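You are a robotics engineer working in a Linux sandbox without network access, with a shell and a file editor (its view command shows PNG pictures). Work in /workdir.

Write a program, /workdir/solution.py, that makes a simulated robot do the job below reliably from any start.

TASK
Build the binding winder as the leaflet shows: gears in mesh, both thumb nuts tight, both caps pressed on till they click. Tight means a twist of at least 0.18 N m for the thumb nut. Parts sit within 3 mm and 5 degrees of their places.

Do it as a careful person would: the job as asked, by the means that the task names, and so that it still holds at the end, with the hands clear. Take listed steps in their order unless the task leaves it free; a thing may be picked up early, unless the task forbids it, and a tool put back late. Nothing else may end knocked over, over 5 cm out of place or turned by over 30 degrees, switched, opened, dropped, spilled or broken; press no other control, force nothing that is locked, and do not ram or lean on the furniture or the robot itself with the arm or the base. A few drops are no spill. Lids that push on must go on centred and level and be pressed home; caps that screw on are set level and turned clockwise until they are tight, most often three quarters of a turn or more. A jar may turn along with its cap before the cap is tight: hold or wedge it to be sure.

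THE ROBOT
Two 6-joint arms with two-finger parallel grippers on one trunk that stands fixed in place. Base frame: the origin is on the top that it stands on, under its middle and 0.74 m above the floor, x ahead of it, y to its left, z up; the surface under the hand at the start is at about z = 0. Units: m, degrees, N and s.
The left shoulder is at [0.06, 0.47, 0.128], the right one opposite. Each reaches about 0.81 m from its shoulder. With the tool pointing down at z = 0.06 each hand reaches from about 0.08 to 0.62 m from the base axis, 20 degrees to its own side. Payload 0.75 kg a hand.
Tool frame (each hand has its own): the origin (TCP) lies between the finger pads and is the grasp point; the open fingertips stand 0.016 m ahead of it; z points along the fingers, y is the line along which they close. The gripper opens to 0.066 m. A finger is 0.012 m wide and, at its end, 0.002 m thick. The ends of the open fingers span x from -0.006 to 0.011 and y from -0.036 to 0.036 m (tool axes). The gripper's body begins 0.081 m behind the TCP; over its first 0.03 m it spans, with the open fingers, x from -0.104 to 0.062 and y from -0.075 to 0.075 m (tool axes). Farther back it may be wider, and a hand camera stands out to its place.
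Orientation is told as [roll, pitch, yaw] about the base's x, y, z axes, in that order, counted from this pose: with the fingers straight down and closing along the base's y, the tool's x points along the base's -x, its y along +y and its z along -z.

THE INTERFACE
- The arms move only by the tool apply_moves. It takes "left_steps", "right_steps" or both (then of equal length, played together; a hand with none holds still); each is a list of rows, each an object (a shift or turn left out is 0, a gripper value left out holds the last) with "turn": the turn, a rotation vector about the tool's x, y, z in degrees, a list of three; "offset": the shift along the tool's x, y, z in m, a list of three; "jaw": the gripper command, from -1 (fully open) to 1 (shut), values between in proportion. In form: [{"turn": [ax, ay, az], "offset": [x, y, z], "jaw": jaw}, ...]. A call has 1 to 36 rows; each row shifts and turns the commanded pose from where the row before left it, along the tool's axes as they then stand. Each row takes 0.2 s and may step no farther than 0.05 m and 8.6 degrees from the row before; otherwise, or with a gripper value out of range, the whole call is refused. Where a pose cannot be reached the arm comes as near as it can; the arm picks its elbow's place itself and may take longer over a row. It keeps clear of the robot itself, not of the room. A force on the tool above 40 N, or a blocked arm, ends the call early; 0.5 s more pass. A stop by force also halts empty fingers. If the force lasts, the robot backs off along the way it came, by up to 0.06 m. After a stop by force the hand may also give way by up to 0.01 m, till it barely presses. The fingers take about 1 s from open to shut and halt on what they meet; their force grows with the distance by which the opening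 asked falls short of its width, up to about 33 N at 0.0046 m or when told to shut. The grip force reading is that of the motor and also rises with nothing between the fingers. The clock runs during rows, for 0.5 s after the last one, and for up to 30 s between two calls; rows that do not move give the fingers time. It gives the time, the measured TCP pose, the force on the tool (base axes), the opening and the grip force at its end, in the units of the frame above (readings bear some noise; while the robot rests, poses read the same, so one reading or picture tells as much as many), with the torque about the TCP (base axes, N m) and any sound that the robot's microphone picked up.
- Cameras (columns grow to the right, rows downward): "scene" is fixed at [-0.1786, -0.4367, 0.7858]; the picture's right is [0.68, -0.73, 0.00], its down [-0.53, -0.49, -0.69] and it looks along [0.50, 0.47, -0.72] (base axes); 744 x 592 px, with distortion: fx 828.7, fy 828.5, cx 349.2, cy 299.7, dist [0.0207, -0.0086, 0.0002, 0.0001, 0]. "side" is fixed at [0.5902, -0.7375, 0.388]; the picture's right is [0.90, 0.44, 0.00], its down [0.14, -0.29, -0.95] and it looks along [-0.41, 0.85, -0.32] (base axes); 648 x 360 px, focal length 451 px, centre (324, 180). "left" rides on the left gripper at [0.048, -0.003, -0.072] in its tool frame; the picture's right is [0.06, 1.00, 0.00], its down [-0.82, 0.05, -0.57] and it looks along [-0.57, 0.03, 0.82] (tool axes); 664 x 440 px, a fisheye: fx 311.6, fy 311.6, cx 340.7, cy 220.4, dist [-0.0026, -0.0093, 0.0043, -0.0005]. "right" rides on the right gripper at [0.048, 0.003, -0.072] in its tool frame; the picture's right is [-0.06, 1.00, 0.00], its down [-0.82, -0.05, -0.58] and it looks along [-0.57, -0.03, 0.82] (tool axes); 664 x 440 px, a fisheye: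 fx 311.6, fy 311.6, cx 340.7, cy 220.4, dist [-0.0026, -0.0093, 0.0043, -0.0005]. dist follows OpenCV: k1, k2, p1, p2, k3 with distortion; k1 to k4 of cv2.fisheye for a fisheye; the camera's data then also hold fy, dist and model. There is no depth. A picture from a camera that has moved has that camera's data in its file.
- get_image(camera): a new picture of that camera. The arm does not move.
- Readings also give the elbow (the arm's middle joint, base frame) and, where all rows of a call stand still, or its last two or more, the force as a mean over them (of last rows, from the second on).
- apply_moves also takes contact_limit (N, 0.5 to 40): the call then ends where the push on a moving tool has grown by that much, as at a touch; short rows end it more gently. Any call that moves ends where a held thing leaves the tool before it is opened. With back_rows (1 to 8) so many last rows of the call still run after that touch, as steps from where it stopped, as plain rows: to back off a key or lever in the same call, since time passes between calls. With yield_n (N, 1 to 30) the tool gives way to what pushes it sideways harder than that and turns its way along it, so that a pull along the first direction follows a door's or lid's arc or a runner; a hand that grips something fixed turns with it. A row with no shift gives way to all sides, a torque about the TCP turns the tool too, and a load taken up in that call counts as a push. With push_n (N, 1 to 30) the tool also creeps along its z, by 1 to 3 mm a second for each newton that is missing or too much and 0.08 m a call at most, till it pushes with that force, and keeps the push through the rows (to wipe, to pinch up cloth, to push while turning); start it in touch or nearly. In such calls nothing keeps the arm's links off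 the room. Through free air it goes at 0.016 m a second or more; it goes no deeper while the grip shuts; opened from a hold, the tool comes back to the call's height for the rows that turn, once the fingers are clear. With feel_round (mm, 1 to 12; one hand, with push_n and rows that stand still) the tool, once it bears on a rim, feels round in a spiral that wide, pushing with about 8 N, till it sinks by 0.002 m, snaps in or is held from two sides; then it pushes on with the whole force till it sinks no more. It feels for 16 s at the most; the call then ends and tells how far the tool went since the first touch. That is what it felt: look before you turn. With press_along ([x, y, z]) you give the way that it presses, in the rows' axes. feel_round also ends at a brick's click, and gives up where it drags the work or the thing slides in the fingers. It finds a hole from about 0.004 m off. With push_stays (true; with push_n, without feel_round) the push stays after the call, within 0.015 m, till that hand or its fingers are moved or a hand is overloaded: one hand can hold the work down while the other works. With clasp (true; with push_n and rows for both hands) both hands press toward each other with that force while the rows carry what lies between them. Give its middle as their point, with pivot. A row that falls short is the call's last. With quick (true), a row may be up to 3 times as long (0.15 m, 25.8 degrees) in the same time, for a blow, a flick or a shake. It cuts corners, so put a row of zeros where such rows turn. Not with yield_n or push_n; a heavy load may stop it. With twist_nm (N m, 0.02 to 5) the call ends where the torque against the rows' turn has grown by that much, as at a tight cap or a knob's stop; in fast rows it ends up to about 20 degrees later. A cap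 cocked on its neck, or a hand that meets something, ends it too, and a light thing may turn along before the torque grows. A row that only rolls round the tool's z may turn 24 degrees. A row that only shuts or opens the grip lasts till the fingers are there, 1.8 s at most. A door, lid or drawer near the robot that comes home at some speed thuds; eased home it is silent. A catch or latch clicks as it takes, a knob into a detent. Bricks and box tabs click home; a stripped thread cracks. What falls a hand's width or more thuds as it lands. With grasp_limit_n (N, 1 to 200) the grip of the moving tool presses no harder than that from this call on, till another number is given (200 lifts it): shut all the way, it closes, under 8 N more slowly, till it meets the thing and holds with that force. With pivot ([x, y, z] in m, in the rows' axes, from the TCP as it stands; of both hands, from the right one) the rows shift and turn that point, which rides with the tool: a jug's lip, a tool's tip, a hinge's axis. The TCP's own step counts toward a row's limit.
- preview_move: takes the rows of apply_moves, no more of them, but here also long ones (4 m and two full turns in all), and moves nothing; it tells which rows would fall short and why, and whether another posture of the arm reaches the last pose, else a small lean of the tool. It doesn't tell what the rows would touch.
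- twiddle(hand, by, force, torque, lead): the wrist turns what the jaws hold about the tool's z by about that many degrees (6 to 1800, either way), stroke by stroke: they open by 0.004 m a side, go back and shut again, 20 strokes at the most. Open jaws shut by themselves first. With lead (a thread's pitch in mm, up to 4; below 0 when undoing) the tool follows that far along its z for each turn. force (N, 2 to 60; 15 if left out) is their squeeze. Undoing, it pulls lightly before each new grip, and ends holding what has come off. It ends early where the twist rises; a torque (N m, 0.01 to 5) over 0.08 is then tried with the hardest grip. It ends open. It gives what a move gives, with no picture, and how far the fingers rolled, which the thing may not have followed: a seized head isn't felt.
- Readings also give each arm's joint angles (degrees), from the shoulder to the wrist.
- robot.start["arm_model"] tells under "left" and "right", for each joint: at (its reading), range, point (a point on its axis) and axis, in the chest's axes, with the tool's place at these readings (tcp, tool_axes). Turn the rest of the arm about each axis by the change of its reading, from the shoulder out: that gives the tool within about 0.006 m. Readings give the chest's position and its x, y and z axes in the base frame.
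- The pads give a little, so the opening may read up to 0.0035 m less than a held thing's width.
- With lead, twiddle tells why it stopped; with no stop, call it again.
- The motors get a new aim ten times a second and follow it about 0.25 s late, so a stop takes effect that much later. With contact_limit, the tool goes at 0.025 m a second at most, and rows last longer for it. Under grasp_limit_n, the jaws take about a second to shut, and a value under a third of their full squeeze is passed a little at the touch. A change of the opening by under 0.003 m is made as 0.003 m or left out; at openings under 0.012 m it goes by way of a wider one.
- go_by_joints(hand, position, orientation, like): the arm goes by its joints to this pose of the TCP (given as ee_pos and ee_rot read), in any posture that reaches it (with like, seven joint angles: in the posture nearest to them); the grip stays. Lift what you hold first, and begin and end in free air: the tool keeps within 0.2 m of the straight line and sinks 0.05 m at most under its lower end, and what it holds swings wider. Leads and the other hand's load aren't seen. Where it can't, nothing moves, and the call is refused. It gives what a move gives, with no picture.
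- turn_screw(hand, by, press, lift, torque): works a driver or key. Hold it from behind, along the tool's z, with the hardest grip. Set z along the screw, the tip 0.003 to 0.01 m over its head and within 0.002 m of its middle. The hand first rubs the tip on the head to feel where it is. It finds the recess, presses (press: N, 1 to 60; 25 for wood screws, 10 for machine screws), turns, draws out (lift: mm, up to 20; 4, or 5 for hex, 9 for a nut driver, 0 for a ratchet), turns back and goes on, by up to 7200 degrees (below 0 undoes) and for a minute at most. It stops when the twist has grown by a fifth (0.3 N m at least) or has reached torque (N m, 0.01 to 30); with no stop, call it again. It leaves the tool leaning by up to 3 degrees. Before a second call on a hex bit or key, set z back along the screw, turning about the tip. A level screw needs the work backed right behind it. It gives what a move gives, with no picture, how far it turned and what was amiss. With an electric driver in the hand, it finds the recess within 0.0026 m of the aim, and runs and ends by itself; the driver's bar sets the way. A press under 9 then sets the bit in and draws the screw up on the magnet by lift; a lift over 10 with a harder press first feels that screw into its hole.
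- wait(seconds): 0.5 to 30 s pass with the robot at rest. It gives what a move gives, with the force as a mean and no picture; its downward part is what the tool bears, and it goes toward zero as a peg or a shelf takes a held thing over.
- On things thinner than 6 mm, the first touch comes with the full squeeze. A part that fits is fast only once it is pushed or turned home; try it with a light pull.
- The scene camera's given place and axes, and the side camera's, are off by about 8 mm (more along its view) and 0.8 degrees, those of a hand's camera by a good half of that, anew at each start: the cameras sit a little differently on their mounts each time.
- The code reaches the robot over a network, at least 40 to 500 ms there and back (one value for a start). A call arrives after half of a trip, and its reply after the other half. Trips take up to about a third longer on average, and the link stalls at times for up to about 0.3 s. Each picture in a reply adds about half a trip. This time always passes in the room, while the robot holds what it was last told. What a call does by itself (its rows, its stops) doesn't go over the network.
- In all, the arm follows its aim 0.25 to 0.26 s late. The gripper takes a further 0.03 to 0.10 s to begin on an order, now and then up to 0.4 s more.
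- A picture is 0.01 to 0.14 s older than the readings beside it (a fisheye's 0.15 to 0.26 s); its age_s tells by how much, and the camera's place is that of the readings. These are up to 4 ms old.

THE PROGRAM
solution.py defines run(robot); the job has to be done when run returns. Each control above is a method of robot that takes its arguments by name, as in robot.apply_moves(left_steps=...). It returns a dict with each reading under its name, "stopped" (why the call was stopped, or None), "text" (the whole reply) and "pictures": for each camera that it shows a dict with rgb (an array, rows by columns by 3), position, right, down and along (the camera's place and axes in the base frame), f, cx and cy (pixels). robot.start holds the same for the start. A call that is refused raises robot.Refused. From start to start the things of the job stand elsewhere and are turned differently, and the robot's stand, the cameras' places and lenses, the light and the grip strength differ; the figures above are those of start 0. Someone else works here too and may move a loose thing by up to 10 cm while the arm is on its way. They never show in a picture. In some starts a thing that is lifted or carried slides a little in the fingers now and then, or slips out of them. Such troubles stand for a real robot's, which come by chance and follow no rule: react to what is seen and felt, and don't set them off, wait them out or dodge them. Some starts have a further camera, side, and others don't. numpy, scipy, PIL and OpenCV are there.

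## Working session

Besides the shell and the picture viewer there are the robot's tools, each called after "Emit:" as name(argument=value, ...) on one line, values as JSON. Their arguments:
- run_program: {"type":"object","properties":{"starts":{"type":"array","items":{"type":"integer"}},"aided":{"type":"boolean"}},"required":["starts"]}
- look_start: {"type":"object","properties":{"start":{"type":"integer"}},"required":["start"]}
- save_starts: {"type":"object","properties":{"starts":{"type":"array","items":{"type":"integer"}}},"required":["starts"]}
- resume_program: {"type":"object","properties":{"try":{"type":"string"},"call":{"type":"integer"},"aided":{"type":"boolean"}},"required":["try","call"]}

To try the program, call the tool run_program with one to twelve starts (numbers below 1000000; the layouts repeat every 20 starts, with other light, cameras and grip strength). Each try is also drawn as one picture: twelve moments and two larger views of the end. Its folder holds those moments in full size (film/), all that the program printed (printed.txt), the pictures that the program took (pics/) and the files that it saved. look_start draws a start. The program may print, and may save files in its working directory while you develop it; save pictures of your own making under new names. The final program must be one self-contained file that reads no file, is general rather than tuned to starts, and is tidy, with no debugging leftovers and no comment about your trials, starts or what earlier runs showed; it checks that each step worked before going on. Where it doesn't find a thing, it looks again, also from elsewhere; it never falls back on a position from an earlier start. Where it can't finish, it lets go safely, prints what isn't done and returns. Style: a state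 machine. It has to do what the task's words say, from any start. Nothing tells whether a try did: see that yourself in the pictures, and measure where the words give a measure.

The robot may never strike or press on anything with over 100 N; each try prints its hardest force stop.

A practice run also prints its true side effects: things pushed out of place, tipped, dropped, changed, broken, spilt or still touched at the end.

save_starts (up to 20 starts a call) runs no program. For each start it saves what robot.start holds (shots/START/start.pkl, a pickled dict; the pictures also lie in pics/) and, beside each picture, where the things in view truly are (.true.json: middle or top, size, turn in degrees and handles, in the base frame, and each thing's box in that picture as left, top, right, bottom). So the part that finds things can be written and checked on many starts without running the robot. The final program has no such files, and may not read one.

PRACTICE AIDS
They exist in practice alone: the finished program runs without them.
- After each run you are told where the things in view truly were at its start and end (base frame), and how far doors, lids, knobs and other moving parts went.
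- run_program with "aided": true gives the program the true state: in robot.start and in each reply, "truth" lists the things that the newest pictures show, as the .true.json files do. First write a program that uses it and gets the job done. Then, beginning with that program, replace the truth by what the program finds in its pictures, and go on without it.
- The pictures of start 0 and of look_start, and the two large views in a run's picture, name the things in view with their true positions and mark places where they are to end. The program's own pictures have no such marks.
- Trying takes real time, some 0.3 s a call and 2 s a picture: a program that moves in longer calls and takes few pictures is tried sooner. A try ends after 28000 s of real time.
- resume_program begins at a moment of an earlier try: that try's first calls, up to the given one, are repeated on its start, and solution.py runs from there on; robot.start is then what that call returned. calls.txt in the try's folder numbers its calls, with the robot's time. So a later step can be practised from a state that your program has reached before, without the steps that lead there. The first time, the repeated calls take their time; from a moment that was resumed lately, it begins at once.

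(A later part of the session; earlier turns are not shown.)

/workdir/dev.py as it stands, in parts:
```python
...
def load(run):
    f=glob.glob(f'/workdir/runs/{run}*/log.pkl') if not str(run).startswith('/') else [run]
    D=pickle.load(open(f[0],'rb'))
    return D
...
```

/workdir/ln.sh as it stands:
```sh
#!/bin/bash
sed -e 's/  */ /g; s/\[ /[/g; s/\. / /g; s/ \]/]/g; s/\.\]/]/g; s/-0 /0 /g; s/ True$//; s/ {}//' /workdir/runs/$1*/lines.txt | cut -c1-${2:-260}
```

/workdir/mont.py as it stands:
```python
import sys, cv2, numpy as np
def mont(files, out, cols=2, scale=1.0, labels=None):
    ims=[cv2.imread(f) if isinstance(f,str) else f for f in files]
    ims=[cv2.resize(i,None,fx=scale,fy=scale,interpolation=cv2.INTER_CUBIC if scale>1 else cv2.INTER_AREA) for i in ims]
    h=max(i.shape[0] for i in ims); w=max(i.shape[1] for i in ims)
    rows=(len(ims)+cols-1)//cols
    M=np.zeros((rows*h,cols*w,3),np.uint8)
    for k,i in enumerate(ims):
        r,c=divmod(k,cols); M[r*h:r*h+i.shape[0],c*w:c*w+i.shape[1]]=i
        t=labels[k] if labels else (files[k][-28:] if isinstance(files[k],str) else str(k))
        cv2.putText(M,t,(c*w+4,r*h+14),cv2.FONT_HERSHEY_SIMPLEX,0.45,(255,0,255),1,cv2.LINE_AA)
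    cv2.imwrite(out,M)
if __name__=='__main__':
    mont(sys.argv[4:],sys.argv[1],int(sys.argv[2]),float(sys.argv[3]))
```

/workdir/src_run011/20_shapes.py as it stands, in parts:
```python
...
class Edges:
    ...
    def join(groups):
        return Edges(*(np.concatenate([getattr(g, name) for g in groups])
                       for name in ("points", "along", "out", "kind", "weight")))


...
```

Emit:
run_program(starts=[40,41,43,44,45,48,50,52], aided=true)

```text
start 40: the program ran to its end; ended at 1016 s after 499 calls; force stops 0; side effects: none; picture: runs/015_start40/film.png
truly, at the start (base frame, m): large gear middle [0.214, -0.177, 0.038], turned 16.0 degrees; small gear middle [0.15, -0.028, 0.031], turned -98.0 degrees; middle gear middle [0.181, 0.042, 0.02], turned 102.0 degrees; bridge plate middle [0.445, 0.05, 0.028], turned -90.0 degrees; crank middle [0.36, -0.305, 0.032], turned -117.0 degrees; binding reel middle [0.367, 0.302, 0.024], turned -153.0 degrees; thumb nut middle [0.499, 0.248, 0.02], turned 1.0 degrees; thumb nut middle [0.358, -0.137, 0.02], turned 152.0 degrees; crank cap middle [0.461, -0.119, 0.019], turned 110.0 degrees; reel cap middle [0.371, 0.231, 0.019], turned -102.0 degrees; winder base middle [0.305, 0.05, 0.041], turned -90.0 degrees; grey project board middle [0.35, 0.05, 0.012], turned -90.0 degrees; turned star flag middle [0.395, -0.394, 0.001], its own corners [[0.422, -0.432, 0.001], [0.42, -0.356, 0.001], [0.322, -0.394, 0.0], [0.322, -0.394, 0.0]], 100% lying open; turned holly flag middle [0.267, -0.396, 0.001], its own corners [[0.291, -0.435, 0.001], [0.294, -0.36, 0.001], [0.193, -0.393, 0.0], [0.193, -0.393, 0.0]], 100% lying open; turned deer flag middle [0.394, -0.505,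 0.001], its own corners [[0.42, -0.543, 0.001], [0.42, -0.467, 0.001], [0.32, -0.505, 0.001], [0.32, -0.505, 0.001]], 100% lying open; turned forest flag middle [0.259, -0.521, 0.001], its own corners [[0.272, -0.565, 0.001], [0.295, -0.493, 0.001], [0.189, -0.5, 0.0], [0.189, -0.5, 0.0]], 100% lying open
truly, at the end (base frame, m): large gear middle [0.305, -0.003, 0.056], turned 0.0 degrees; small gear middle [0.305, 0.101, 0.061], turned -122.0 degrees; middle gear middle [0.305, 0.058, 0.041], turned 1.0 degrees; bridge plate middle [0.305, 0.05, 0.056], turned -90.0 degrees; crank middle [0.304, -0.024, 0.081], turned -91.0 degrees; binding reel middle [0.305, 0.101, 0.073], turned 146.0 degrees; thumb nut middle [0.305, 0.174, 0.068], turned -18.0 degrees; thumb nut middle [0.305, -0.076, 0.068], turned 131.0 degrees; crank cap middle [0.305, -0.003, 0.082], turned 125.0 degrees; reel cap middle [0.305, 0.101, 0.092], turned -132.0 degrees; turned star flag middle [0.395, -0.394, 0.001], its own corners [[0.422, -0.432, 0.001], [0.42, -0.356, 0.001], [0.322, -0.394, 0.0], [0.322, -0.394, 0.0]], 100% lying open; turned holly flag middle [0.267, -0.396, 0.001], its own corners [[0.291, -0.435, 0.001], [0.294, -0.36, 0.001], [0.193, -0.393, 0.0], [0.193, -0.393, 0.0]], 100% lying open; turned deer flag middle [0.394, -0.505, 0.001], its own corners [[0.42, -0.543, 0.001], [0.42, -0.467, 0.001], [0.32, -0.505, 0.001], [0.32, -0.505, 0.001]], 100% lying open; turned forest flag middle [0.259, -0.521, 0.001], its own corners [[0.272, -0.565, 0.001], [0.295, -0.493, 0.001], [0.189, -0.5, 0.0], [0.189, -0.5, 0.0]], 100% lying open; winder base middle [0.305, 0.049, 0.041], turned -90.0 degrees; grey project board middle [0.35, 0.05, 0.012], turned -90.0 degrees
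The winder is built.
calls {'apply_moves': (394, 1815), 'get_image': (103, 206), 'wait': (2, 3)} cpu 49

start 41: the program ran to its end; ended at 1043 s after 529 calls; force stops 0; side effects: none; picture: runs/015_start41/film.png
truly, at the start (base frame, m): large gear middle [0.265, -0.195, 0.038], turned -168.0 degrees; small gear middle [0.23, 0.463, 0.043], turned -40.0 degrees; middle gear middle [0.21, 0.29, 0.023], turned 154.0 degrees; bridge plate middle [0.445, 0.1, 0.028], turned -90.0 degrees; crank middle [0.37, -0.262, 0.032], turned 158.0 degrees; binding reel middle [0.417, 0.385, 0.024], turned -105.0 degrees; thumb nut middle [0.456, 0.272, 0.02], turned -88.0 degrees; thumb nut middle [0.438, -0.113, 0.02], turned 44.0 degrees; crank cap middle [0.495, -0.039, 0.019], turned -56.0 degrees; reel cap middle [0.392, 0.238, 0.019], turned 102.0 degrees; winder base middle [0.305, 0.1, 0.041], turned -90.0 degrees; grey project board middle [0.35, 0.1, 0.012], turned -90.0 degrees; winder leaflet middle [0.625, 0.1, 0.133], turned -90.0 degrees; turned star flag middle [0.395, -0.344, 0.001], its own corners [[0.422, -0.382, 0.001], [0.421, -0.306, 0.001], [0.322, -0.344, 0.0], [0.322, -0.344, 0.0]], 100% lying open; turned holly flag middle [0.267, -0.346, 0.001], its own corners [[0.291, -0.385, 0.001], [0.294, -0.31, 0.001], [0.193, -0.343, 0.0], [0.193, -0.343, 0.0]], 100% lying open; turned deer flag middle [0.394, -0.455, 0.001], its own corners [[0.42, -0.493, 0.001], [0.42, -0.417, 0.001], [0.32, -0.455, 0.001], [0.32, -0.455, 0.001]], 100% lying open
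truly, at the end (base frame, m): large gear middle [0.305, 0.048, 0.056], turned -180.0 degrees; small gear middle [0.305, 0.151, 0.061], turned -90.0 degrees; middle gear middle [0.305, 0.108, 0.041], turned 157.0 degrees; bridge plate middle [0.304, 0.1, 0.056], turned -90.0 degrees; crank middle [0.305, 0.027, 0.081], turned -90.0 degrees; binding reel middle [0.305, 0.151, 0.073], turned -180.0 degrees; thumb nut middle [0.305, 0.224, 0.068], turned -143.0 degrees; thumb nut middle [0.305, -0.026, 0.068], turned 46.0 degrees; crank cap middle [0.305, 0.048, 0.082], turned -40.0 degrees; reel cap middle [0.305, 0.151, 0.092], turned 72.0 degrees; turned star flag middle [0.395, -0.344, 0.001], its own corners [[0.422, -0.382, 0.001], [0.421, -0.306, 0.001], [0.322, -0.344, 0.0], [0.322, -0.344, 0.0]], 100% lying open; turned deer flag middle [0.394, -0.455, 0.001], its own corners [[0.42, -0.493, 0.001], [0.42, -0.417, 0.001], [0.32, -0.455, 0.001], [0.32, -0.455, 0.001]], 100% lying open; turned holly flag middle [0.267, -0.346, 0.001], its own corners [[0.291, -0.385, 0.001], [0.294, -0.31, 0.001], [0.193, -0.343, 0.0], [0.193, -0.343, 0.0]], 100% lying open; turned forest flag middle [0.259, -0.471, 0.001], its own corners [[0.272, -0.514, 0.001], [0.296, -0.443, 0.001], [0.189, -0.449, 0.0], [0.189, -0.449, 0.0]], 100% lying open; winder base middle [0.305, 0.099, 0.041], turned -90.0 degrees; grey project board middle [0.35, 0.1, 0.012], turned -90.0 degrees
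The winder is built.
calls {'apply_moves': (413, 1705), 'get_image': (114, 214), 'wait': (2, 3)} cpu 52

start 43: the program ran to its end; ended at 1411 s after 639 calls; force stops 1, the hardest at 43 N; side effects: none; picture: runs/015_start43/film.png
truly, at the start (base frame, m): large gear middle [0.193, -0.187, 0.038], turned 3.0 degrees; small gear middle [0.292, 0.338, 0.043], turned -115.0 degrees; middle gear middle [0.192, 0.119, 0.023], turned 151.0 degrees; bridge plate middle [0.445, 0.05, 0.028], turned -90.0 degrees; crank middle [0.523, -0.224, 0.029], turned -172.0 degrees; binding reel middle [0.41, 0.407, 0.024], turned 32.0 degrees; thumb nut middle [0.375, 0.241, 0.02], turned -16.0 degrees; thumb nut middle [0.377, 0.007, 0.02], turned -95.0 degrees; crank cap middle [0.39, -0.141, 0.019], turned -122.0 degrees; reel cap middle [0.331, 0.234, 0.019], turned -178.0 degrees; winder base middle [0.305, 0.05, 0.041], turned -90.0 degrees; grey project board middle [0.35, 0.05, 0.012], turned -90.0 degrees; winder leaflet middle [0.625, 0.05, 0.133], turned -90.0 degrees; turned holly flag middle [0.267, -0.396, 0.001], its own corners [[0.291, -0.435, 0.001], [0.294, -0.36, 0.001], [0.194, -0.393, 0.0], [0.194, -0.393, 0.0]], 100% lying open; turned star flag middle [0.395, -0.394, 0.001], its own corners [[0.422, -0.432, 0.001], [0.421, -0.356, 0.001], [0.322, -0.394, 0.0], [0.322, -0.394, 0.0]], 100% lying open; turned deer flag middle [0.394, -0.505, 0.001], its own corners [[0.42, -0.543, 0.001], [0.42, -0.467, 0.001], [0.32, -0.505, 0.001], [0.32, -0.505, 0.001]], 100% lying open
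truly, at the end (base frame, m): large gear middle [0.304, -0.001, 0.056], turned 1.0 degrees; small gear middle [0.303, 0.102, 0.061], turned -151.0 degrees; middle gear middle [0.304, 0.059, 0.041], turned 157.0 degrees; bridge plate middle [0.304, 0.051, 0.056], turned -89.0 degrees; crank middle [0.305, -0.022, 0.081], turned -89.0 degrees; binding reel middle [0.303, 0.102, 0.073], turned 29.0 degrees; thumb nut middle [0.302, 0.176, 0.068], turned -75.0 degrees; thumb nut middle [0.305, -0.074, 0.068], turned -69.0 degrees; crank cap middle [0.304, -0.001, 0.082], turned -93.0 degrees; reel cap middle [0.303, 0.102, 0.092], turned -162.0 degrees; turned star flag middle [0.395, -0.394, 0.001], its own corners [[0.422, -0.432, 0.001], [0.421, -0.356, 0.001], [0.322, -0.394, 0.0], [0.322, -0.394, 0.0]], 100% lying open; turned holly flag middle [0.267, -0.396, 0.001], its own corners [[0.291, -0.435, 0.001], [0.294, -0.36, 0.001], [0.194, -0.393, 0.0], [0.194, -0.393, 0.0]], 100% lying open; turned deer flag middle [0.394, -0.505, 0.001], its own corners [[0.42, -0.543, 0.001], [0.42, -0.467, 0.001], [0.32, -0.505, 0.001], [0.32, -0.505, 0.001]], 100% lying open; turned forest flag middle [0.259, -0.521, 0.001], its own corners [[0.272, -0.564, 0.001], [0.296, -0.493, 0.001], [0.189, -0.499, 0.0], [0.189, -0.499, 0.0]], 100% lying open; winder base middle [0.304, 0.051, 0.041], turned -89.0 degrees; grey project board middle [0.35, 0.05, 0.012], turned -90.0 degrees
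fasten: the left hand was stopped: stopped in row 15 (left hand): the force on the tool passed its limit at 43 N (the readings are from after the stop); the commanded pose is now the measured one
pick: the crank is not where it was
pick: the crank is not where it was
The winder is built.
calls {'apply_moves': (505, 2551), 'get_image': (126, 258), 'wait': (8, 23)} cpu 78

start 44: the program ran to its end; ended at 1189 s after 555 calls; force stops 0; side effects: none; picture: runs/015_start44/film.png
truly, at the start (base frame, m): large gear middle [0.175, -0.065, 0.035], turned -80.0 degrees; small gear middle [0.293, 0.45, 0.037], turned 20.0 degrees; middle gear middle [0.206, 0.407, 0.023], turned -91.0 degrees; bridge plate middle [0.445, 0.05, 0.028], turned -90.0 degrees; crank middle [0.374, -0.29, 0.032], turned -5.0 degrees; binding reel middle [0.42, 0.345, 0.024], turned -26.0 degrees; thumb nut middle [0.373, 0.231, 0.02], turned 144.0 degrees; thumb nut middle [0.381, 0.055, 0.02], turned -48.0 degrees; crank cap middle [0.442, -0.115, 0.019], turned 17.0 degrees; reel cap middle [0.456, 0.233, 0.019], turned 153.0 degrees; winder base middle [0.305, 0.05, 0.041], turned -90.0 degrees; grey project board middle [0.35, 0.05, 0.012], turned -90.0 degrees; winder leaflet middle [0.623, 0.056, 0.133], turned -90.0 degrees; turned star flag middle [0.395, -0.394, 0.001], its own corners [[0.422, -0.432, 0.001], [0.42, -0.356, 0.001], [0.322, -0.394, 0.0], [0.322, -0.394, 0.0]], 100% lying open; turned holly flag middle [0.267, -0.396, 0.001], its own corners [[0.291, -0.435, 0.001], [0.294, -0.36, 0.001], [0.193, -0.393, 0.0], [0.193, -0.393, 0.0]], 100% lying open
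truly, at the end (base frame, m): large gear middle [0.305, -0.001, 0.056], turned 180.0 degrees; small gear middle [0.305, 0.102, 0.061], turned -61.0 degrees; middle gear middle [0.305, 0.059, 0.041], turned -135.0 degrees; bridge plate middle [0.304, 0.05, 0.056], turned -90.0 degrees; crank middle [0.304, -0.022, 0.081], turned -91.0 degrees; binding reel middle [0.305, 0.102, 0.073], turned -61.0 degrees; thumb nut middle [0.306, 0.175, 0.068], turned 112.0 degrees; thumb nut middle [0.305, -0.075, 0.068], turned -34.0 degrees; crank cap middle [0.305, -0.001, 0.082], turned 30.0 degrees; reel cap middle [0.305, 0.102, 0.092], turned 123.0 degrees; turned star flag middle [0.395, -0.394, 0.001], its own corners [[0.422, -0.432, 0.001], [0.42, -0.356, 0.001], [0.322, -0.394, 0.0], [0.322, -0.394, 0.0]], 100% lying open; turned holly flag middle [0.267, -0.396, 0.001], its own corners [[0.291, -0.435, 0.001], [0.294, -0.36, 0.001], [0.193, -0.393, 0.0], [0.193, -0.393, 0.0]], 100% lying open; turned deer flag middle [0.394, -0.505, 0.001], its own corners [[0.42, -0.543, 0.001], [0.42, -0.467, 0.001], [0.32, -0.505, 0.001], [0.32, -0.505, 0.001]], 100% lying open; turned forest flag middle [0.259, -0.521, 0.001], its own corners [[0.272, -0.565, 0.001], [0.295, -0.493, 0.001], [0.189, -0.5, 0.0], [0.189, -0.5, 0.0]], 100% lying open; winder base middle [0.305, 0.05, 0.041], turned -90.0 degrees; grey project board middle [0.35, 0.05, 0.012], turned -90.0 degrees
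pick: the thumb nut is not where it was
The winder is built.
calls {'apply_moves': (443, 2161), 'get_image': (108, 240), 'wait': (4, 8)} cpu 49

start 45: the program ran to its end; ended at 2295 s after 1345 calls; force stops 0; side effects: none; picture: runs/015_start45/film.png
truly, at the start (base frame, m): large gear middle [0.167, -0.115, 0.034], turned 6.0 degrees; small gear middle [0.158, 0.185, 0.031], turned -145.0 degrees; middle gear middle [0.164, 0.028, 0.017], turned -124.0 degrees; bridge plate middle [0.445, 0.05, 0.028], turned -90.0 degrees; crank middle [0.385, -0.242, 0.032], turned 139.0 degrees; binding reel middle [0.461, 0.399, 0.024], turned -159.0 degrees; thumb nut middle [0.368, 0.247, 0.02], turned 78.0 degrees; thumb nut middle [0.438, -0.134, 0.02], turned 50.0 degrees; crank cap middle [0.391, -0.15, 0.019], turned -123.0 degrees; reel cap middle [0.444, 0.251, 0.019], turned 7.0 degrees; winder base middle [0.305, 0.05, 0.041], turned -90.0 degrees; grey project board middle [0.35, 0.05, 0.012], turned -90.0 degrees; winder leaflet middle [0.631, 0.053, 0.133], turned -90.0 degrees; turned holly flag middle [0.267, -0.396, 0.001], its own corners [[0.291, -0.435, 0.001], [0.294, -0.36, 0.001], [0.193, -0.393, 0.0], [0.193, -0.393, 0.0]], 100% lying open; turned star flag middle [0.395, -0.394, 0.001], its own corners [[0.422, -0.432, 0.001], [0.42, -0.356, 0.001], [0.322, -0.394, 0.0], [0.322, -0.394, 0.0]], 100% lying open; turned deer flag middle [0.394, -0.505, 0.001], its own corners [[0.42, -0.543, 0.001], [0.42, -0.467, 0.001], [0.32, -0.505, 0.001], [0.32, -0.505, 0.001]], 100% lying open
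truly, at the end (base frame, m): large gear middle [0.305, -0.002, 0.056], turned -1.0 degrees; small gear middle [0.305, 0.101, 0.061], turned -118.0 degrees; middle gear middle [0.305, 0.058, 0.041], turned -135.0 degrees; bridge plate middle [0.306, 0.05, 0.056], turned -90.0 degrees; crank middle [0.305, -0.023, 0.081], turned -91.0 degrees; binding reel middle [0.306, 0.1, 0.073], turned -119.0 degrees; thumb nut middle [0.305, 0.175, 0.068], turned 29.0 degrees; thumb nut middle [0.305, -0.075, 0.068], turned 49.0 degrees; crank cap middle [0.305, -0.002, 0.082], turned -109.0 degrees; reel cap middle [0.305, 0.101, 0.092], turned -23.0 degrees; turned star flag middle [0.395, -0.394, 0.001], its own corners [[0.422, -0.432, 0.001], [0.42, -0.356, 0.001], [0.322, -0.394, 0.0], [0.322, -0.394, 0.0]], 100% lying open; turned holly flag middle [0.267, -0.396, 0.001], its own corners [[0.291, -0.435, 0.001], [0.294, -0.36, 0.001], [0.193, -0.393, 0.0], [0.193, -0.393, 0.0]], 100% lying open; turned deer flag middle [0.394, -0.505, 0.001], its own corners [[0.42, -0.543, 0.001], [0.42, -0.467, 0.001], [0.32, -0.505, 0.001], [0.32, -0.505, 0.001]], 100% lying open; turned forest flag middle [0.259, -0.521, 0.001], its own corners [[0.272, -0.565, 0.001], [0.295, -0.493, 0.001], [0.189, -0.5, 0.0], [0.189, -0.5, 0.0]], 100% lying open; winder base middle [0.305, 0.05, 0.041], turned -90.0 degrees; grey project board middle [0.35, 0.05, 0.012], turned -90.0 degrees
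mount: the left hand was stopped: stopped in row 2 (left hand): the held thing left the tool; the commanded pose is now the measured one
mount: the reel does not slip onto its place
mount: the reel does not slip onto its place
mount: the reel does not slip onto its place
mount: the reel does not slip onto its place
mount: the reel does not slip onto its place
mount: the reel does not slip onto its place
mount: the reel does not slip onto its place
mount: the reel does not slip onto its place
The winder is built.
calls {'apply_moves': (1093, 4752), 'get_image': (232, 413), 'wait': (20, 46)} cpu 105

start 48: the program ran to its end; ended at 1033 s after 499 calls; force stops 0; side effects: none; picture: runs/015_start48/film.png
truly, at the start (base frame, m): large gear middle [0.26, -0.212, 0.038], turned 20.0 degrees; small gear middle [0.161, 0.146, 0.031], turned 139.0 degrees; middle gear middle [0.196, 0.35, 0.023], turned 165.0 degrees; bridge plate middle [0.445, 0.05, 0.028], turned -90.0 degrees; crank middle [0.463, -0.238, 0.032], turned -84.0 degrees; binding reel middle [0.43, 0.332, 0.024], turned 93.0 degrees; thumb nut middle [0.38, 0.224, 0.02], turned 6.0 degrees; thumb nut middle [0.495, -0.123, 0.02], turned 43.0 degrees; crank cap middle [0.498, 0.026, 0.019], turned 71.0 degrees; reel cap middle [0.453, 0.249, 0.019], turned -115.0 degrees; winder base middle [0.305, 0.05, 0.041], turned -90.0 degrees; grey project board middle [0.35, 0.05, 0.012], turned -90.0 degrees; winder leaflet middle [0.625, 0.032, 0.133], turned -90.0 degrees; turned star flag middle [0.395, -0.394, 0.001], its own corners [[0.422, -0.432, 0.001], [0.421, -0.356, 0.001], [0.322, -0.394, 0.0], [0.322, -0.394, 0.0]], 100% lying open; turned holly flag middle [0.267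, -0.396, 0.001], its own corners [[0.291, -0.435, 0.001], [0.294, -0.36, 0.001], [0.194, -0.393, 0.0], [0.194, -0.393, 0.0]], 100% lying open
truly, at the end (base frame, m): large gear middle [0.304, -0.002, 0.056], turned -5.0 degrees; small gear middle [0.305, 0.101, 0.061], turned 169.0 degrees; middle gear middle [0.305, 0.058, 0.041], turned 144.0 degrees; bridge plate middle [0.304, 0.051, 0.056], turned -90.0 degrees; crank middle [0.302, -0.023, 0.081], turned -95.0 degrees; binding reel middle [0.305, 0.1, 0.073], turned 79.0 degrees; thumb nut middle [0.304, 0.175, 0.068], turned -25.0 degrees; thumb nut middle [0.305, -0.075, 0.068], turned 24.0 degrees; crank cap middle [0.498, 0.026, 0.019], turned 71.0 degrees; reel cap middle [0.453, 0.249, 0.019], turned -115.0 degrees; turned star flag middle [0.395, -0.394, 0.001], its own corners [[0.422, -0.432, 0.001], [0.421, -0.356, 0.001], [0.322, -0.394, 0.0], [0.322, -0.394, 0.0]], 100% lying open; turned holly flag middle [0.267, -0.396, 0.001], its own corners [[0.291, -0.435, 0.001], [0.294, -0.36, 0.001], [0.194, -0.393, 0.0], [0.194, -0.393, 0.0]], 100% lying open; turned deer flag middle [0.394, -0.505, 0.001], its own corners [[0.42, -0.543, 0.001], [0.42, -0.467, 0.001], [0.32, -0.505, 0.001], [0.32, -0.505, 0.001]], 100% lying open; turned forest flag middle [0.259, -0.521, 0.001], its own corners [[0.272, -0.564, 0.001], [0.296, -0.493, 0.001], [0.189, -0.499, 0.0], [0.189, -0.499, 0.0]], 100% lying open; grey project board middle [0.35, 0.05, 0.012], turned -90.0 degrees; winder base middle [0.305, 0.05, 0.041], turned -90.0 degrees
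plan: found no way to bring the crank cap to its place
plan: found no way to bring the crank cap to its place
plan: found no way to bring the crank cap to its place
plan: found no way to bring the crank cap to its place
plan: found no way to bring the crank cap to its place
plan: found no way to bring the crank cap to its place
plan: found no way to bring the crank cap to its place
plan: found no way to bring the crank cap to its place
plan: found no way to bring the crank cap to its place
Not done: crank cap, reel cap
calls {'apply_moves': (359, 1698), 'get_image': (122, 215), 'wait': (18, 29)} cpu 72

start 50: the program ran to its end; ended at 25 s after 19 calls; force stops 0; side effects: none; picture: runs/015_start50/film.png
truly, at the start (base frame, m): large gear middle [0.158, 0.079, 0.033], turned -8.0 degrees; small gear middle [0.222, -0.045, 0.043], turned -165.0 degrees; middle gear middle [0.275, 0.299, 0.023], turned 73.0 degrees; bridge plate middle [0.445, 0.1, 0.028], turned -90.0 degrees; crank middle [0.404, -0.26, 0.032], turned -1.0 degrees; binding reel middle [0.432, 0.358, 0.024], turned 101.0 degrees; thumb nut middle [0.336, 0.324, 0.02], turned -17.0 degrees; thumb nut middle [0.381, -0.026, 0.02], turned 0.0 degrees; crank cap middle [0.499, -0.021, 0.019], turned 155.0 degrees; reel cap middle [0.455, 0.273, 0.019], turned -171.0 degrees; winder base middle [0.305, 0.1, 0.041], turned -90.0 degrees; grey project board middle [0.35, 0.1, 0.012], turned -90.0 degrees; winder leaflet middle [0.628, 0.111, 0.133], turned -89.0 degrees; turned star flag middle [0.395, -0.344, 0.001], its own corners [[0.422, -0.382, 0.001], [0.42, -0.306, 0.001], [0.322, -0.344, 0.0], [0.322, -0.344, 0.0]], 100% lying open; turned holly flag middle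 [0.267, -0.346, 0.001], its own corners [[0.291, -0.385, 0.001], [0.294, -0.31, 0.001], [0.193, -0.343, 0.0], [0.193, -0.343, 0.0]], 100% lying open
truly, at the end (base frame, m): large gear middle [0.158, 0.079, 0.033], turned -8.0 degrees; small gear middle [0.222, -0.045, 0.043], turned -165.0 degrees; middle gear middle [0.275, 0.299, 0.023], turned 73.0 degrees; bridge plate middle [0.445, 0.1, 0.028], turned -90.0 degrees; crank middle [0.404, -0.26, 0.032], turned -1.0 degrees; binding reel middle [0.432, 0.358, 0.024], turned 101.0 degrees; thumb nut middle [0.336, 0.324, 0.02], turned -17.0 degrees; thumb nut middle [0.381, -0.026, 0.02], turned 0.0 degrees; crank cap middle [0.499, -0.021, 0.019], turned 155.0 degrees; reel cap middle [0.455, 0.273, 0.019], turned -171.0 degrees; winder base middle [0.305, 0.1, 0.041], turned -90.0 degrees; grey project board middle [0.35, 0.1, 0.012], turned -90.0 degrees; winder leaflet middle [0.628, 0.111, 0.133], turned -89.0 degrees; turned star flag middle [0.395, -0.344, 0.001], its own corners [[0.422, -0.382, 0.001], [0.42, -0.306, 0.001], [0.322, -0.344, 0.0], [0.322, -0.344, 0.0]], 100% lying open; turned holly flag middle [0.267, -0.346, 0.001], its own corners [[0.291, -0.385, 0.001], [0.294, -0.31, 0.001], [0.193, -0.343, 0.0], [0.193, -0.343, 0.0]], 100% lying open
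survey: the board and the base were not seen well enough
survey: the board and the base were not seen well enough
survey: the board and the base were not seen well enough
survey: the board and the base were not seen well enough
survey: the board and the base were not seen well enough
survey: the board and the base were not seen well enough
survey: the board and the base were not seen well enough
survey: the board and the base were not seen well enough
survey: the board and the base were not seen well enough
finish: the right hand cannot reach that far
Not done: large gear, middle gear, small gear, bridge plate, thumb nut, thumb nut, reel, crank, crank cap, reel cap
calls {'apply_moves': (1, 2), 'wait': (18, 24)} cpu 3

start 52: the program ran to its end; ended at 901 s after 463 calls; force stops 0; side effects: none; picture: runs/015_start52/film.png
truly, at the start (base frame, m): large gear middle [0.179, 0.109, 0.036], turned -99.0 degrees; small gear middle [0.163, 0.213, 0.036], turned -73.0 degrees; middle gear middle [0.204, 0.332, 0.023], turned -79.0 degrees; bridge plate middle [0.445, 0.05, 0.028], turned -90.0 degrees; crank middle [0.386, -0.221, 0.032], turned -15.0 degrees; binding reel middle [0.313, 0.334, 0.024], turned -62.0 degrees; thumb nut middle [0.33, 0.229, 0.02], turned -157.0 degrees; thumb nut middle [0.495, -0.156, 0.02], turned -135.0 degrees; crank cap middle [0.388, -0.054, 0.019], turned -49.0 degrees; reel cap middle [0.425, 0.255, 0.019], turned -90.0 degrees; winder base middle [0.305, 0.05, 0.041], turned -90.0 degrees; grey project board middle [0.35, 0.05, 0.012], turned -90.0 degrees; winder leaflet middle [0.625, 0.05, 0.133], turned -90.0 degrees; turned star flag middle [0.395, -0.394, 0.001], its own corners [[0.422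, -0.432, 0.001], [0.421, -0.356, 0.001], [0.322, -0.394, 0.0], [0.322, -0.394, 0.0]], 100% lying open; turned holly flag middle [0.267, -0.396, 0.001], its own corners [[0.291, -0.435, 0.001], [0.294, -0.36, 0.001], [0.194, -0.393, 0.0], [0.194, -0.393, 0.0]], 100% lying open
truly, at the end (base frame, m): large gear middle [0.305, -0.002, 0.056], turned 0.0 degrees; small gear middle [0.305, 0.101, 0.061], turned -120.0 degrees; middle gear middle [0.305, 0.058, 0.041], turned -91.0 degrees; bridge plate middle [0.305, 0.05, 0.056], turned -90.0 degrees; crank middle [0.305, -0.023, 0.081], turned -90.0 degrees; binding reel middle [0.306, 0.101, 0.073], turned -120.0 degrees; thumb nut middle [0.305, 0.175, 0.068], turned -174.0 degrees; thumb nut middle [0.305, -0.075, 0.068], turned -150.0 degrees; crank cap middle [0.305, -0.002, 0.082], turned -36.0 degrees; reel cap middle [0.305, 0.101, 0.092], turned -120.0 degrees; turned star flag middle [0.395, -0.394, 0.001], its own corners [[0.422, -0.432, 0.001], [0.421, -0.356, 0.001], [0.322, -0.394, 0.0], [0.322, -0.394, 0.0]], 100% lying open; turned holly flag middle [0.267, -0.396, 0.001], its own corners [[0.291, -0.435, 0.001], [0.294, -0.36, 0.001], [0.194, -0.393, 0.0], [0.194, -0.393, 0.0]], 100% lying open; turned deer flag middle [0.394, -0.505, 0.001], its own corners [[0.42, -0.543, 0.001], [0.42, -0.467, 0.001], [0.32, -0.505, 0.001], [0.32, -0.505, 0.001]], 100% lying open; turned forest flag middle [0.259, -0.521, 0.001], its own corners [[0.272, -0.564, 0.001], [0.296, -0.493, 0.001], [0.189, -0.499, 0.0], [0.189, -0.499, 0.0]], 100% lying open; grey project board middle [0.35, 0.05, 0.012], turned -90.0 degrees; winder base middle [0.305, 0.05, 0.041], turned -90.0 degrees
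pick: the reel is not where it was
The winder is built.
calls {'apply_moves': (355, 1600), 'get_image': (104, 193), 'wait': (4, 4)} cpu 51
```

```bash
cd /workdir; ./ln.sh 015_start50 160 | head -8; python3 - <<'E'
import pickle,glob
for k in range(20):
    s=pickle.load(open(f'shots/{k}/start.pkl','rb'))
    print(k,s['left_joint angles'],s['right_joint angles'])
s=pickle.load(open('runs/015_start50/log.pkl','rb'))['log'][0][2]
print(s['left_joint angles'],s['right_joint angles'],s['left_ee_pos'],s['right_ee_pos'])
E
```

```text
0 == survey None 0.0
0 no view the right hand cannot reach that far
0 no view the right hand cannot reach that far
0 no view the right hand cannot reach that far
0 no view the right hand cannot reach that far
0 no view the right hand cannot reach that far
1 no view the right hand cannot reach that far
1 no view the right hand cannot reach that far
0 [52.0, 18.5, 0.0, 58.2, 0.0, 104.3, 51.8] [39.0, 0.5, 0.0, 89.4, 0.1, 91.0, 38.7]
1 [41.3, 9.8, 0.0, 77.5, 0.1, 93.6, 41.0] [51.6, 14.4, 0.0, 71.2, 0.0, 95.3, 51.3]
2 [51.7, 15.9, 0.0, 63.7, 0.0, 101.3, 51.4] [51.8, 17.3, 0.0, 59.7, 0.1, 104.0, 51.5]
3 [51.4, 13.1, 0.0, 72.9, -0.1, 94.8, 51.1] [51.5, 14.9, 0.0, 64.5, 0.1, 101.6, 51.2]
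4 [50.8, 9.9, 0.0, 77.4, 0.0, 93.5, 50.6] [53.2, 24.7, 0.0, 50.9, 0.1, 105.4, 52.9]
5 [53.4, 23.9, 0.0, 56.8, 0.0, 100.2, 53.0] [51.0, 11.8, 0.0, 70.2, 0.0, 98.8, 50.6]
6 [41.1, 9.2, 0.0, 78.4, 0.1, 93.3, 40.9] [51.4, 13.1, 0.0, 72.9, 0.1, 94.9, 51.1]
7 [52.9, 22.3, 0.0, 55.3, 0.0, 103.3, 52.7] [49.5, 3.3, 0.0, 69.9, 0.0, 107.7, 49.2]
8 [40.0, 4.5, 0.0, 84.6, 0.0, 91.9, 39.7] [53.5, 25.0, 0.0, 55.1, 0.1, 100.9, 53.3]
9 [50.3, 6.9, 0.0, 81.4, 0.0, 92.6, 50.1] [54.1, 28.6, 0.0, 49.2, 0.1, 103.3, 54.1]
10 [37.6, -4.8, 0.0, 83.6, -0.1, 101.9, 37.4] [61.4, 25.2, 0.0, 44.8, -0.1, 110.9, 61.1]
11 [51.0, 12.2, 0.0, 66.2, 0.1, 102.5, 50.7] [60.4, 16.6, 0.0, 57.5, 0.1, 106.8, 60.1]
12 [38.6, -1.2, 0.0, 91.3, 0.0, 90.7, 38.5] [62.9, 33.8, 0.0, 40.3, 0.1, 106.8, 62.7]
13 [50.0, 5.6, 0.0, 75.8, 0.1, 99.4, 49.7] [53.1, 22.6, 0.0, 58.9, 0.1, 99.5, 52.8]
14 [56.0, 42.3, 0.0, 25.1, 0.1, 113.7, 55.6] [38.7, -1.1, 0.0, 86.9, -0.1, 95.0, 38.4]
15 [55.0, 33.8, 0.0, 40.4, 0.1, 106.9, 54.7] [50.8, 9.4, 0.0, 78.1, 0.1, 93.4, 50.4]
16 [51.0, 11.2, 0.0, 75.7, 0.0, 94.1, 50.8] [41.4, 9.9, 0.0, 77.4, -0.1, 93.6, 41.0]
17 [40.9, 8.2, 0.0, 79.7, 0.0, 93.0, 40.7] [53.6, 27.8, 0.0, 46.3, 0.2, 106.8, 53.4]
18 [51.0, 12.1, 0.0, 69.3, 0.1, 99.6, 50.7] [52.9, 22.7, 0.0, 54.0, 0.0, 104.3, 52.5]
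19 [51.8, 15.4, 0.0, 69.7, 0.0, 95.8, 51.5] [41.2, 9.2, 0.0, 78.3, 0.0, 93.4, 40.9]
[14.1, 2.2, 0.0, 81.5, -0.1, 97.1, 14.0] [56.2, 47.8, 0.0, 14.2, 0.0, 118.9, 55.9] [0.4159, 0.3813, 0.2588] [0.3517, -0.0345, 0.2264]
```

```bash
cd /workdir; for s in 40 41 43 44 45 48 52; do echo "## $s: PASS $(grep -c PASS runs/015_start$s/lines.txt) MISS $(grep -c MISS runs/015_start$s/lines.txt) settle $(grep -c settle runs/015_start$s/lines.txt)"; ./ln.sh 015_start$s 200 | grep -E "== fasten|stroke|slow|final" | sed -E 's/^[0-9]+ stroke ([-0-9.]+) ([-0-9.]+) ([0-9.]+) False.*/\2/; s/^[0-9]+ stroke ([-0-9.]+) ([-0-9.]+) ([0-9.]+).*/STOP(\1 \2)/; s/^[0-9]+ (slow|final)/\1/' | paste -sd' ' | sed -E 's/ ([0-9]+) == fasten/\n\1/g; s/ False/F/g' | cut -c1-400; done
```

```text
## 40: PASS 12 MISS 7 settle 154
158 == fasten thumb nut 322.1 1.3 7.5 8.1 4.8 3.0 0.1 STOP(278.8 -24.7) slow 1.6 -12.3 24.9 final 3.6 29.1
269 thumb nut 553.3 -0.1 -1.3 7.5 5.1 1.2 2.7 STOP(-269.5 -22.6) slow -5.2 -10.7 24.9 final -7.4 34.3
## 41: PASS 12 MISS 2 settle 164
211 == fasten thumb nut 427.9 2.3 2.2 5.0 3.1 10.0 2.1 STOP(274.1 -20.0) slow 7.9 -21.2 24.7 final 9.8 27.9
321 thumb nut 646.8 4.1 2.6 4.7 9.2 9.4 2.6 STOP(-286.1 -24.7) slow -28.6 -6.8 24.8 final -30.6 39.1
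## 43: PASS 12 MISS 11 settle 199
194 == fasten thumb nut 391.2 3.5 10.8 7.0 8.4 2.9 2.9 STOP(280.3 -20.6) slow 48.4 26.0 25.2F slow 13.8 0.8 25.2 final 16.3 33.1
352 thumb nut 724.8
366 thumb nut 764.6 7.7 8.4 6.2 2.6 3.2 2.2 STOP(-291.0 2.0) slow -48.7 14.4 24.8F slow -48.6 17.2 24.8F STOP(-11.5 -6.2) slow -20.9 -5.1 24.8 final -23.6 30.9
## 44: PASS 12 MISS 7 settle 186
198 == fasten thumb nut 422.1 5.4 5.5 4.6 7.6 4.9 3.0 STOP(282.6 -22.9) slow 18.5 -5.3 24.9 final 21.1 29.2
292 thumb nut 643.6 1.1 7.0 1.2 2.3 2.0 5.7 STOP(-265.7 -13.0) slow -17.0 -13.7 24.9 final -18.7 33.5
## 45: PASS 12 MISS 94 settle 494
191 == fasten thumb nut 363.1 9.3 6.5 2.6 3.0 6.3 4.3 STOP(267.0 -18.1) slow 8.3 -0.7 24.8 final 10.7 33.0
286 thumb nut 553.2 6.8 4.6 2.2 6.9 7.3 4.8 STOP(-276.9 -3.0) slow -49.1 15.9 25.1F slow -30.7 -1.3 24.8 final -32.7 37.7
## 48: PASS 10 MISS 1 settle 100
153 == fasten thumb nut 270.1 3.3 9.1 6.2 4.6 6.7 6.5 STOP(275.0 -14.2) slow 48.7 25.0 24.6F slow 28.9 -19.6 24.8 final 31.9 15.6
249 thumb nut 472.2 7.0 4.1 1.7 2.4 -2.0 1.4 STOP(-275.8 -18.7) slow -47.8 26.9 25.1F slow -26.0 -1.8 24.4 final -28.3 30.3
## 52: PASS 12 MISS 0 settle 128
170 == fasten thumb nut 314.7 2.1 6.9 6.5 5.2 1.4 3.0 STOP(287.0 -19.7) slow 39.5 3.3 24.5 final 43.9 8.1
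264 thumb nut 510.9 0.6 6.4 -5.3 5.2 1.6 2.5 STOP(-287.4 -14.9) slow -14.9 -7.4 25.3 final -17.6 25.4
```

```bash
cd /workdir; cat > t.py <<'E'
from dev import *
import re
for s in (40,41,43,44,45,48,52):
    D=load(f'015_start{s}');L=open(glob.glob(f'runs/015_start{s}/lines.txt')[0]).read().split('\n');out=[]
    for l in L:
        w=l.split()
        if len(w)>2 and (w[1]=='stroke' and 'True' in l or w[1] in('slow','final')):
            i=int(w[0])
            if w[1]=='slow' and 'True' in l: out.append('slow %s stop'%w[2]);continue
            for k in range(i,len(D['log'])):
                T=[t for t in D['log'][k][2].get('truth') or [] if t['name']=='thumb nut' and t['centre'][2]>.06]
                if D['log'][k][0]=='get_image' and T:
                    side=D['log'][k][1]['camera'];y=D['log'][k][2][side+'_ee_pos'][1] if side+'_ee_pos' in D['log'][k][2] else (-1 if side=='right' else 1)
                    t=min(T,key=lambda t:abs(t['centre'][1]-y));out.append('%s(%s,%s)->%d'%(w[1],w[2],w[3],t['yaw'])+('\n  ' if w[1]=='final' else ''));break
    print(s,' '.join(out))
E
python3 t.py
```

```text
40 stroke(278.8,-24.7)->131 slow 1.6 stop final(3.6,29.1)->131
   stroke(-269.5,-22.6)->-14 slow -5.2 stop final(-7.4,34.3)->-18
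  
41 stroke(274.1,-20.0)->49 slow 7.9 stop final(9.8,27.9)->46
   stroke(-286.1,-24.7)->-142 slow -28.6 stop final(-30.6,39.1)->-143
  
43 stroke(280.3,-20.6)->-67 slow(48.4,26.0)->-69 slow 13.8 stop final(16.3,33.1)->-70
   stroke(-291.0,2.0)->-71 slow(-48.7,14.4)->-73 slow(-48.6,17.2)->-75 stroke(-11.5,-6.2)->-75 slow -20.9 stop final(-23.6,30.9)->-76
  
44 stroke(282.6,-22.9)->-27 slow 18.5 stop final(21.1,29.2)->-34
   stroke(-265.7,-13.0)->124 slow -17.0 stop final(-18.7,33.5)->112
  
45 stroke(267.0,-18.1)->57 slow 8.3 stop final(10.7,33.0)->48
   stroke(-276.9,-3.0)->31 slow(-49.1,15.9)->30 slow -30.7 stop final(-32.7,37.7)->29
  
48 stroke(275.0,-14.2)->27 slow(48.7,25.0)->25 slow 28.9 stop final(31.9,15.6)->24
   stroke(-275.8,-18.7)->-21 slow(-47.8,26.9)->-24 slow -26.0 stop final(-28.3,30.3)->-25
  
52 stroke(287.0,-19.7)->-145 slow 39.5 stop final(43.9,8.1)->-150
   stroke(-287.4,-14.9)->-172 slow -14.9 stop final(-17.6,25.4)->-174
  
```

```bash
cd /workdir; for s in 40 41 43 44 48; do echo "## $s"; ./ln.sh 015_start$s 200 | grep -E "== mount|aimed|meshing|gate" | awk '/== mount/{n=$4" "$5} /aimed|meshing/{a=$0} /MISS/{print n": "a" -> "$0}' | sed -E 's/[0-9]+ (aimed|meshing|gate)/\1/2; s/ MISS//' | cut -c1-150; done; ./ln.sh 015_start45 200 | grep -E "== mount|gate" | awk '/== mount/{n=$4" "$5} /MISS/{c[n]++} END{for(k in c)print k,c[k]}'
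```

```text
## 40
thumb nut: 243 aimed [0 -0.8 -0.5 0.2 -0.9 13.2] -> gate 9.8 [0.5 -0.8 -0.7 1.7 -1.2 10.2]
thumb nut: 253 aimed [-0.3 0.8 0.9 -0.1 -0.4 12.1] -> gate 9.8 [-0.4 1 1 0.9 -1.8 9.8]
reel 741.1: 357 aimed [0.6 -0.2 -0.1 0.6 0.2 27.6] -> gate 24.0 [0.7 -0.3 0 1.6 0.1 25.3]
reel 741.1: 369 aimed [-0.5 -0.1 0.2 0.1 -0.2 27.6] -> gate 24.0 [-0.5 0.1 0.2 1.5 -0.9 24.1]
reel 741.1: 375 aimed [-0.3 -0.3 0 1 0.1 27.4] -> gate 24.0 [-0.2 0 0 2.2 -0.1 23.9]
reel 741.1: 383 aimed [0.2 0.3 0.3 -0.8 0.4 26.9] -> gate 24.0 [0.4 0.8 0.3 -0.8 -0.1 23.8]
reel 741.1: 391 aimed [-0.2 -0.3 0.4 -0.2 -1 27.3] -> gate 24.0 [-0.2 0.4 0.4 -0.1 -1.5 23.6]
## 41
crank cap: 464 aimed [0.2 0 0 0.3 0.4 10.4] -> gate 6.9 [0 0.1 0.1 0.8 1 8.1]
reel cap: 507 aimed [0.7 0.5 0.6 -0.2 0.2 10.6] -> gate 6.9 [0.7 0.7 0.6 1.2 -0.7 6.7]
## 43
middle gear: 66 aimed [0 0.1 0 0.1 -0.5 31.3] -> gate 28.2 [0.3 -0.1 -0.2 1.7 -0.3 28.9]
middle gear: 81 meshing [-0.1 0.1 -0.2 -0.6 1.4 15.2] -> gate 10.0 [-0.1 0.2 0 -0.4 0.7 8.2]
middle gear: 85 meshing [-0.1 0.1 -0.1 -0.4 0.9 10.7] -> gate 10.0 [0.1 -0.1 -0.3 -0.4 1.1 9.7]
thumb nut: 297 aimed [0 -0.1 -0.2 0.1 -0.1 12.1] -> gate 9.8 [0 0 -0.2 1.6 -0.8 9.3]
thumb nut: 304 aimed [-0.3 0.1 -0.3 0.7 -0.5 12.9] -> gate 9.8 [-0.2 0.7 0.2 0.4 -0.6 9.8]
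thumb nut: 313 aimed [-0.1 0.1 0.1 1 0.1 12.9] -> gate 9.8 [-0.2 0 0.3 1.8 -0.6 9.5]
thumb nut: 321 aimed [0.1 0.3 0.2 -0.6 0.4 11.7] -> gate 9.8 [0 0.2 0.3 0.5 -0.2 8.6]
thumb nut: 327 aimed [-0.2 0.3 0.1 0.1 -1.4 12.3] -> gate 9.8 [-0.5 0.4 0.5 1.3 -1.5 8.6]
thumb nut: 335 aimed [-0.8 -0.1 0.2 0.5 0.9 13.4] -> gate 9.8 [-0.8 0 0.8 3.1 0.7 7.5]
crank 1220.1: 552 aimed [1.2 0.3 0.3 -0.3 -0.3 16.5] -> gate 13.8 [1.4 0.4 0.2 -0.7 0.6 15.1]
crank 1220.1: 560 aimed [0.3 -0.2 -0.1 0.2 -0.1 16.9] -> gate 13.8 [0.3 0.2 -0.5 -2 1.9 15.1]
## 44
thumb nut: 178 aimed [-0.7 0.2 0 0 -0.9 13.5] -> gate 9.8 [-0.7 0.6 0.1 -1 -0.9 10.7]
reel 833.7: 378 aimed [0.3 0.4 -0.2 -0.1 -0.5 26.7] -> gate 24.0 [0.1 1 -0.1 -1 -0.7 24.2]
crank 903.4: 412 aimed [-0.2 -0.2 -0.3 0.3 0.1 16.7] -> gate 13.8 [-0.2 0.1 -0.3 -0.8 -0.3 14.2]
crank cap: 462 aimed [0.2 0.6 0.1 1.2 2.6 11] -> gate 6.9 [-0.1 0.8 0.1 1.1 2.2 7.7]
crank cap: 474 aimed [-0.4 0 -0.1 0 -0.2 11] -> gate 6.9 [-0.5 -0.1 -0.1 1.1 1 7.7]
crank cap: 489 aimed [-0.2 -0.4 -0.2 1 -0.2 9.4] -> gate 6.9 [-0.4 -0.3 -0.2 1.6 0.4 7.5]
crank cap: 496 aimed [0.2 -0.1 0.3 -0.1 0.6 11.2] -> gate 6.9 [0.2 -0.1 0.4 2.6 4.4 7.7]
## 48
reel 661.1: 347 aimed [0.1 0 0 0.7 -0.4 27.3] -> gate 24.0 [0 0.2 0.1 0.9 -1.9 23.8]
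reel 1632.5 10
reel 1910.4 5
reel 1054.8 10
reel cap 1
crank cap 4
reel 878.9 10
reel 1330.3 10
crank 2040.7 2
thumb nut 1
small gear 1
reel 1748.4 10
reel 1176.9 10
reel 744.0 10
reel 1449.5 10
```

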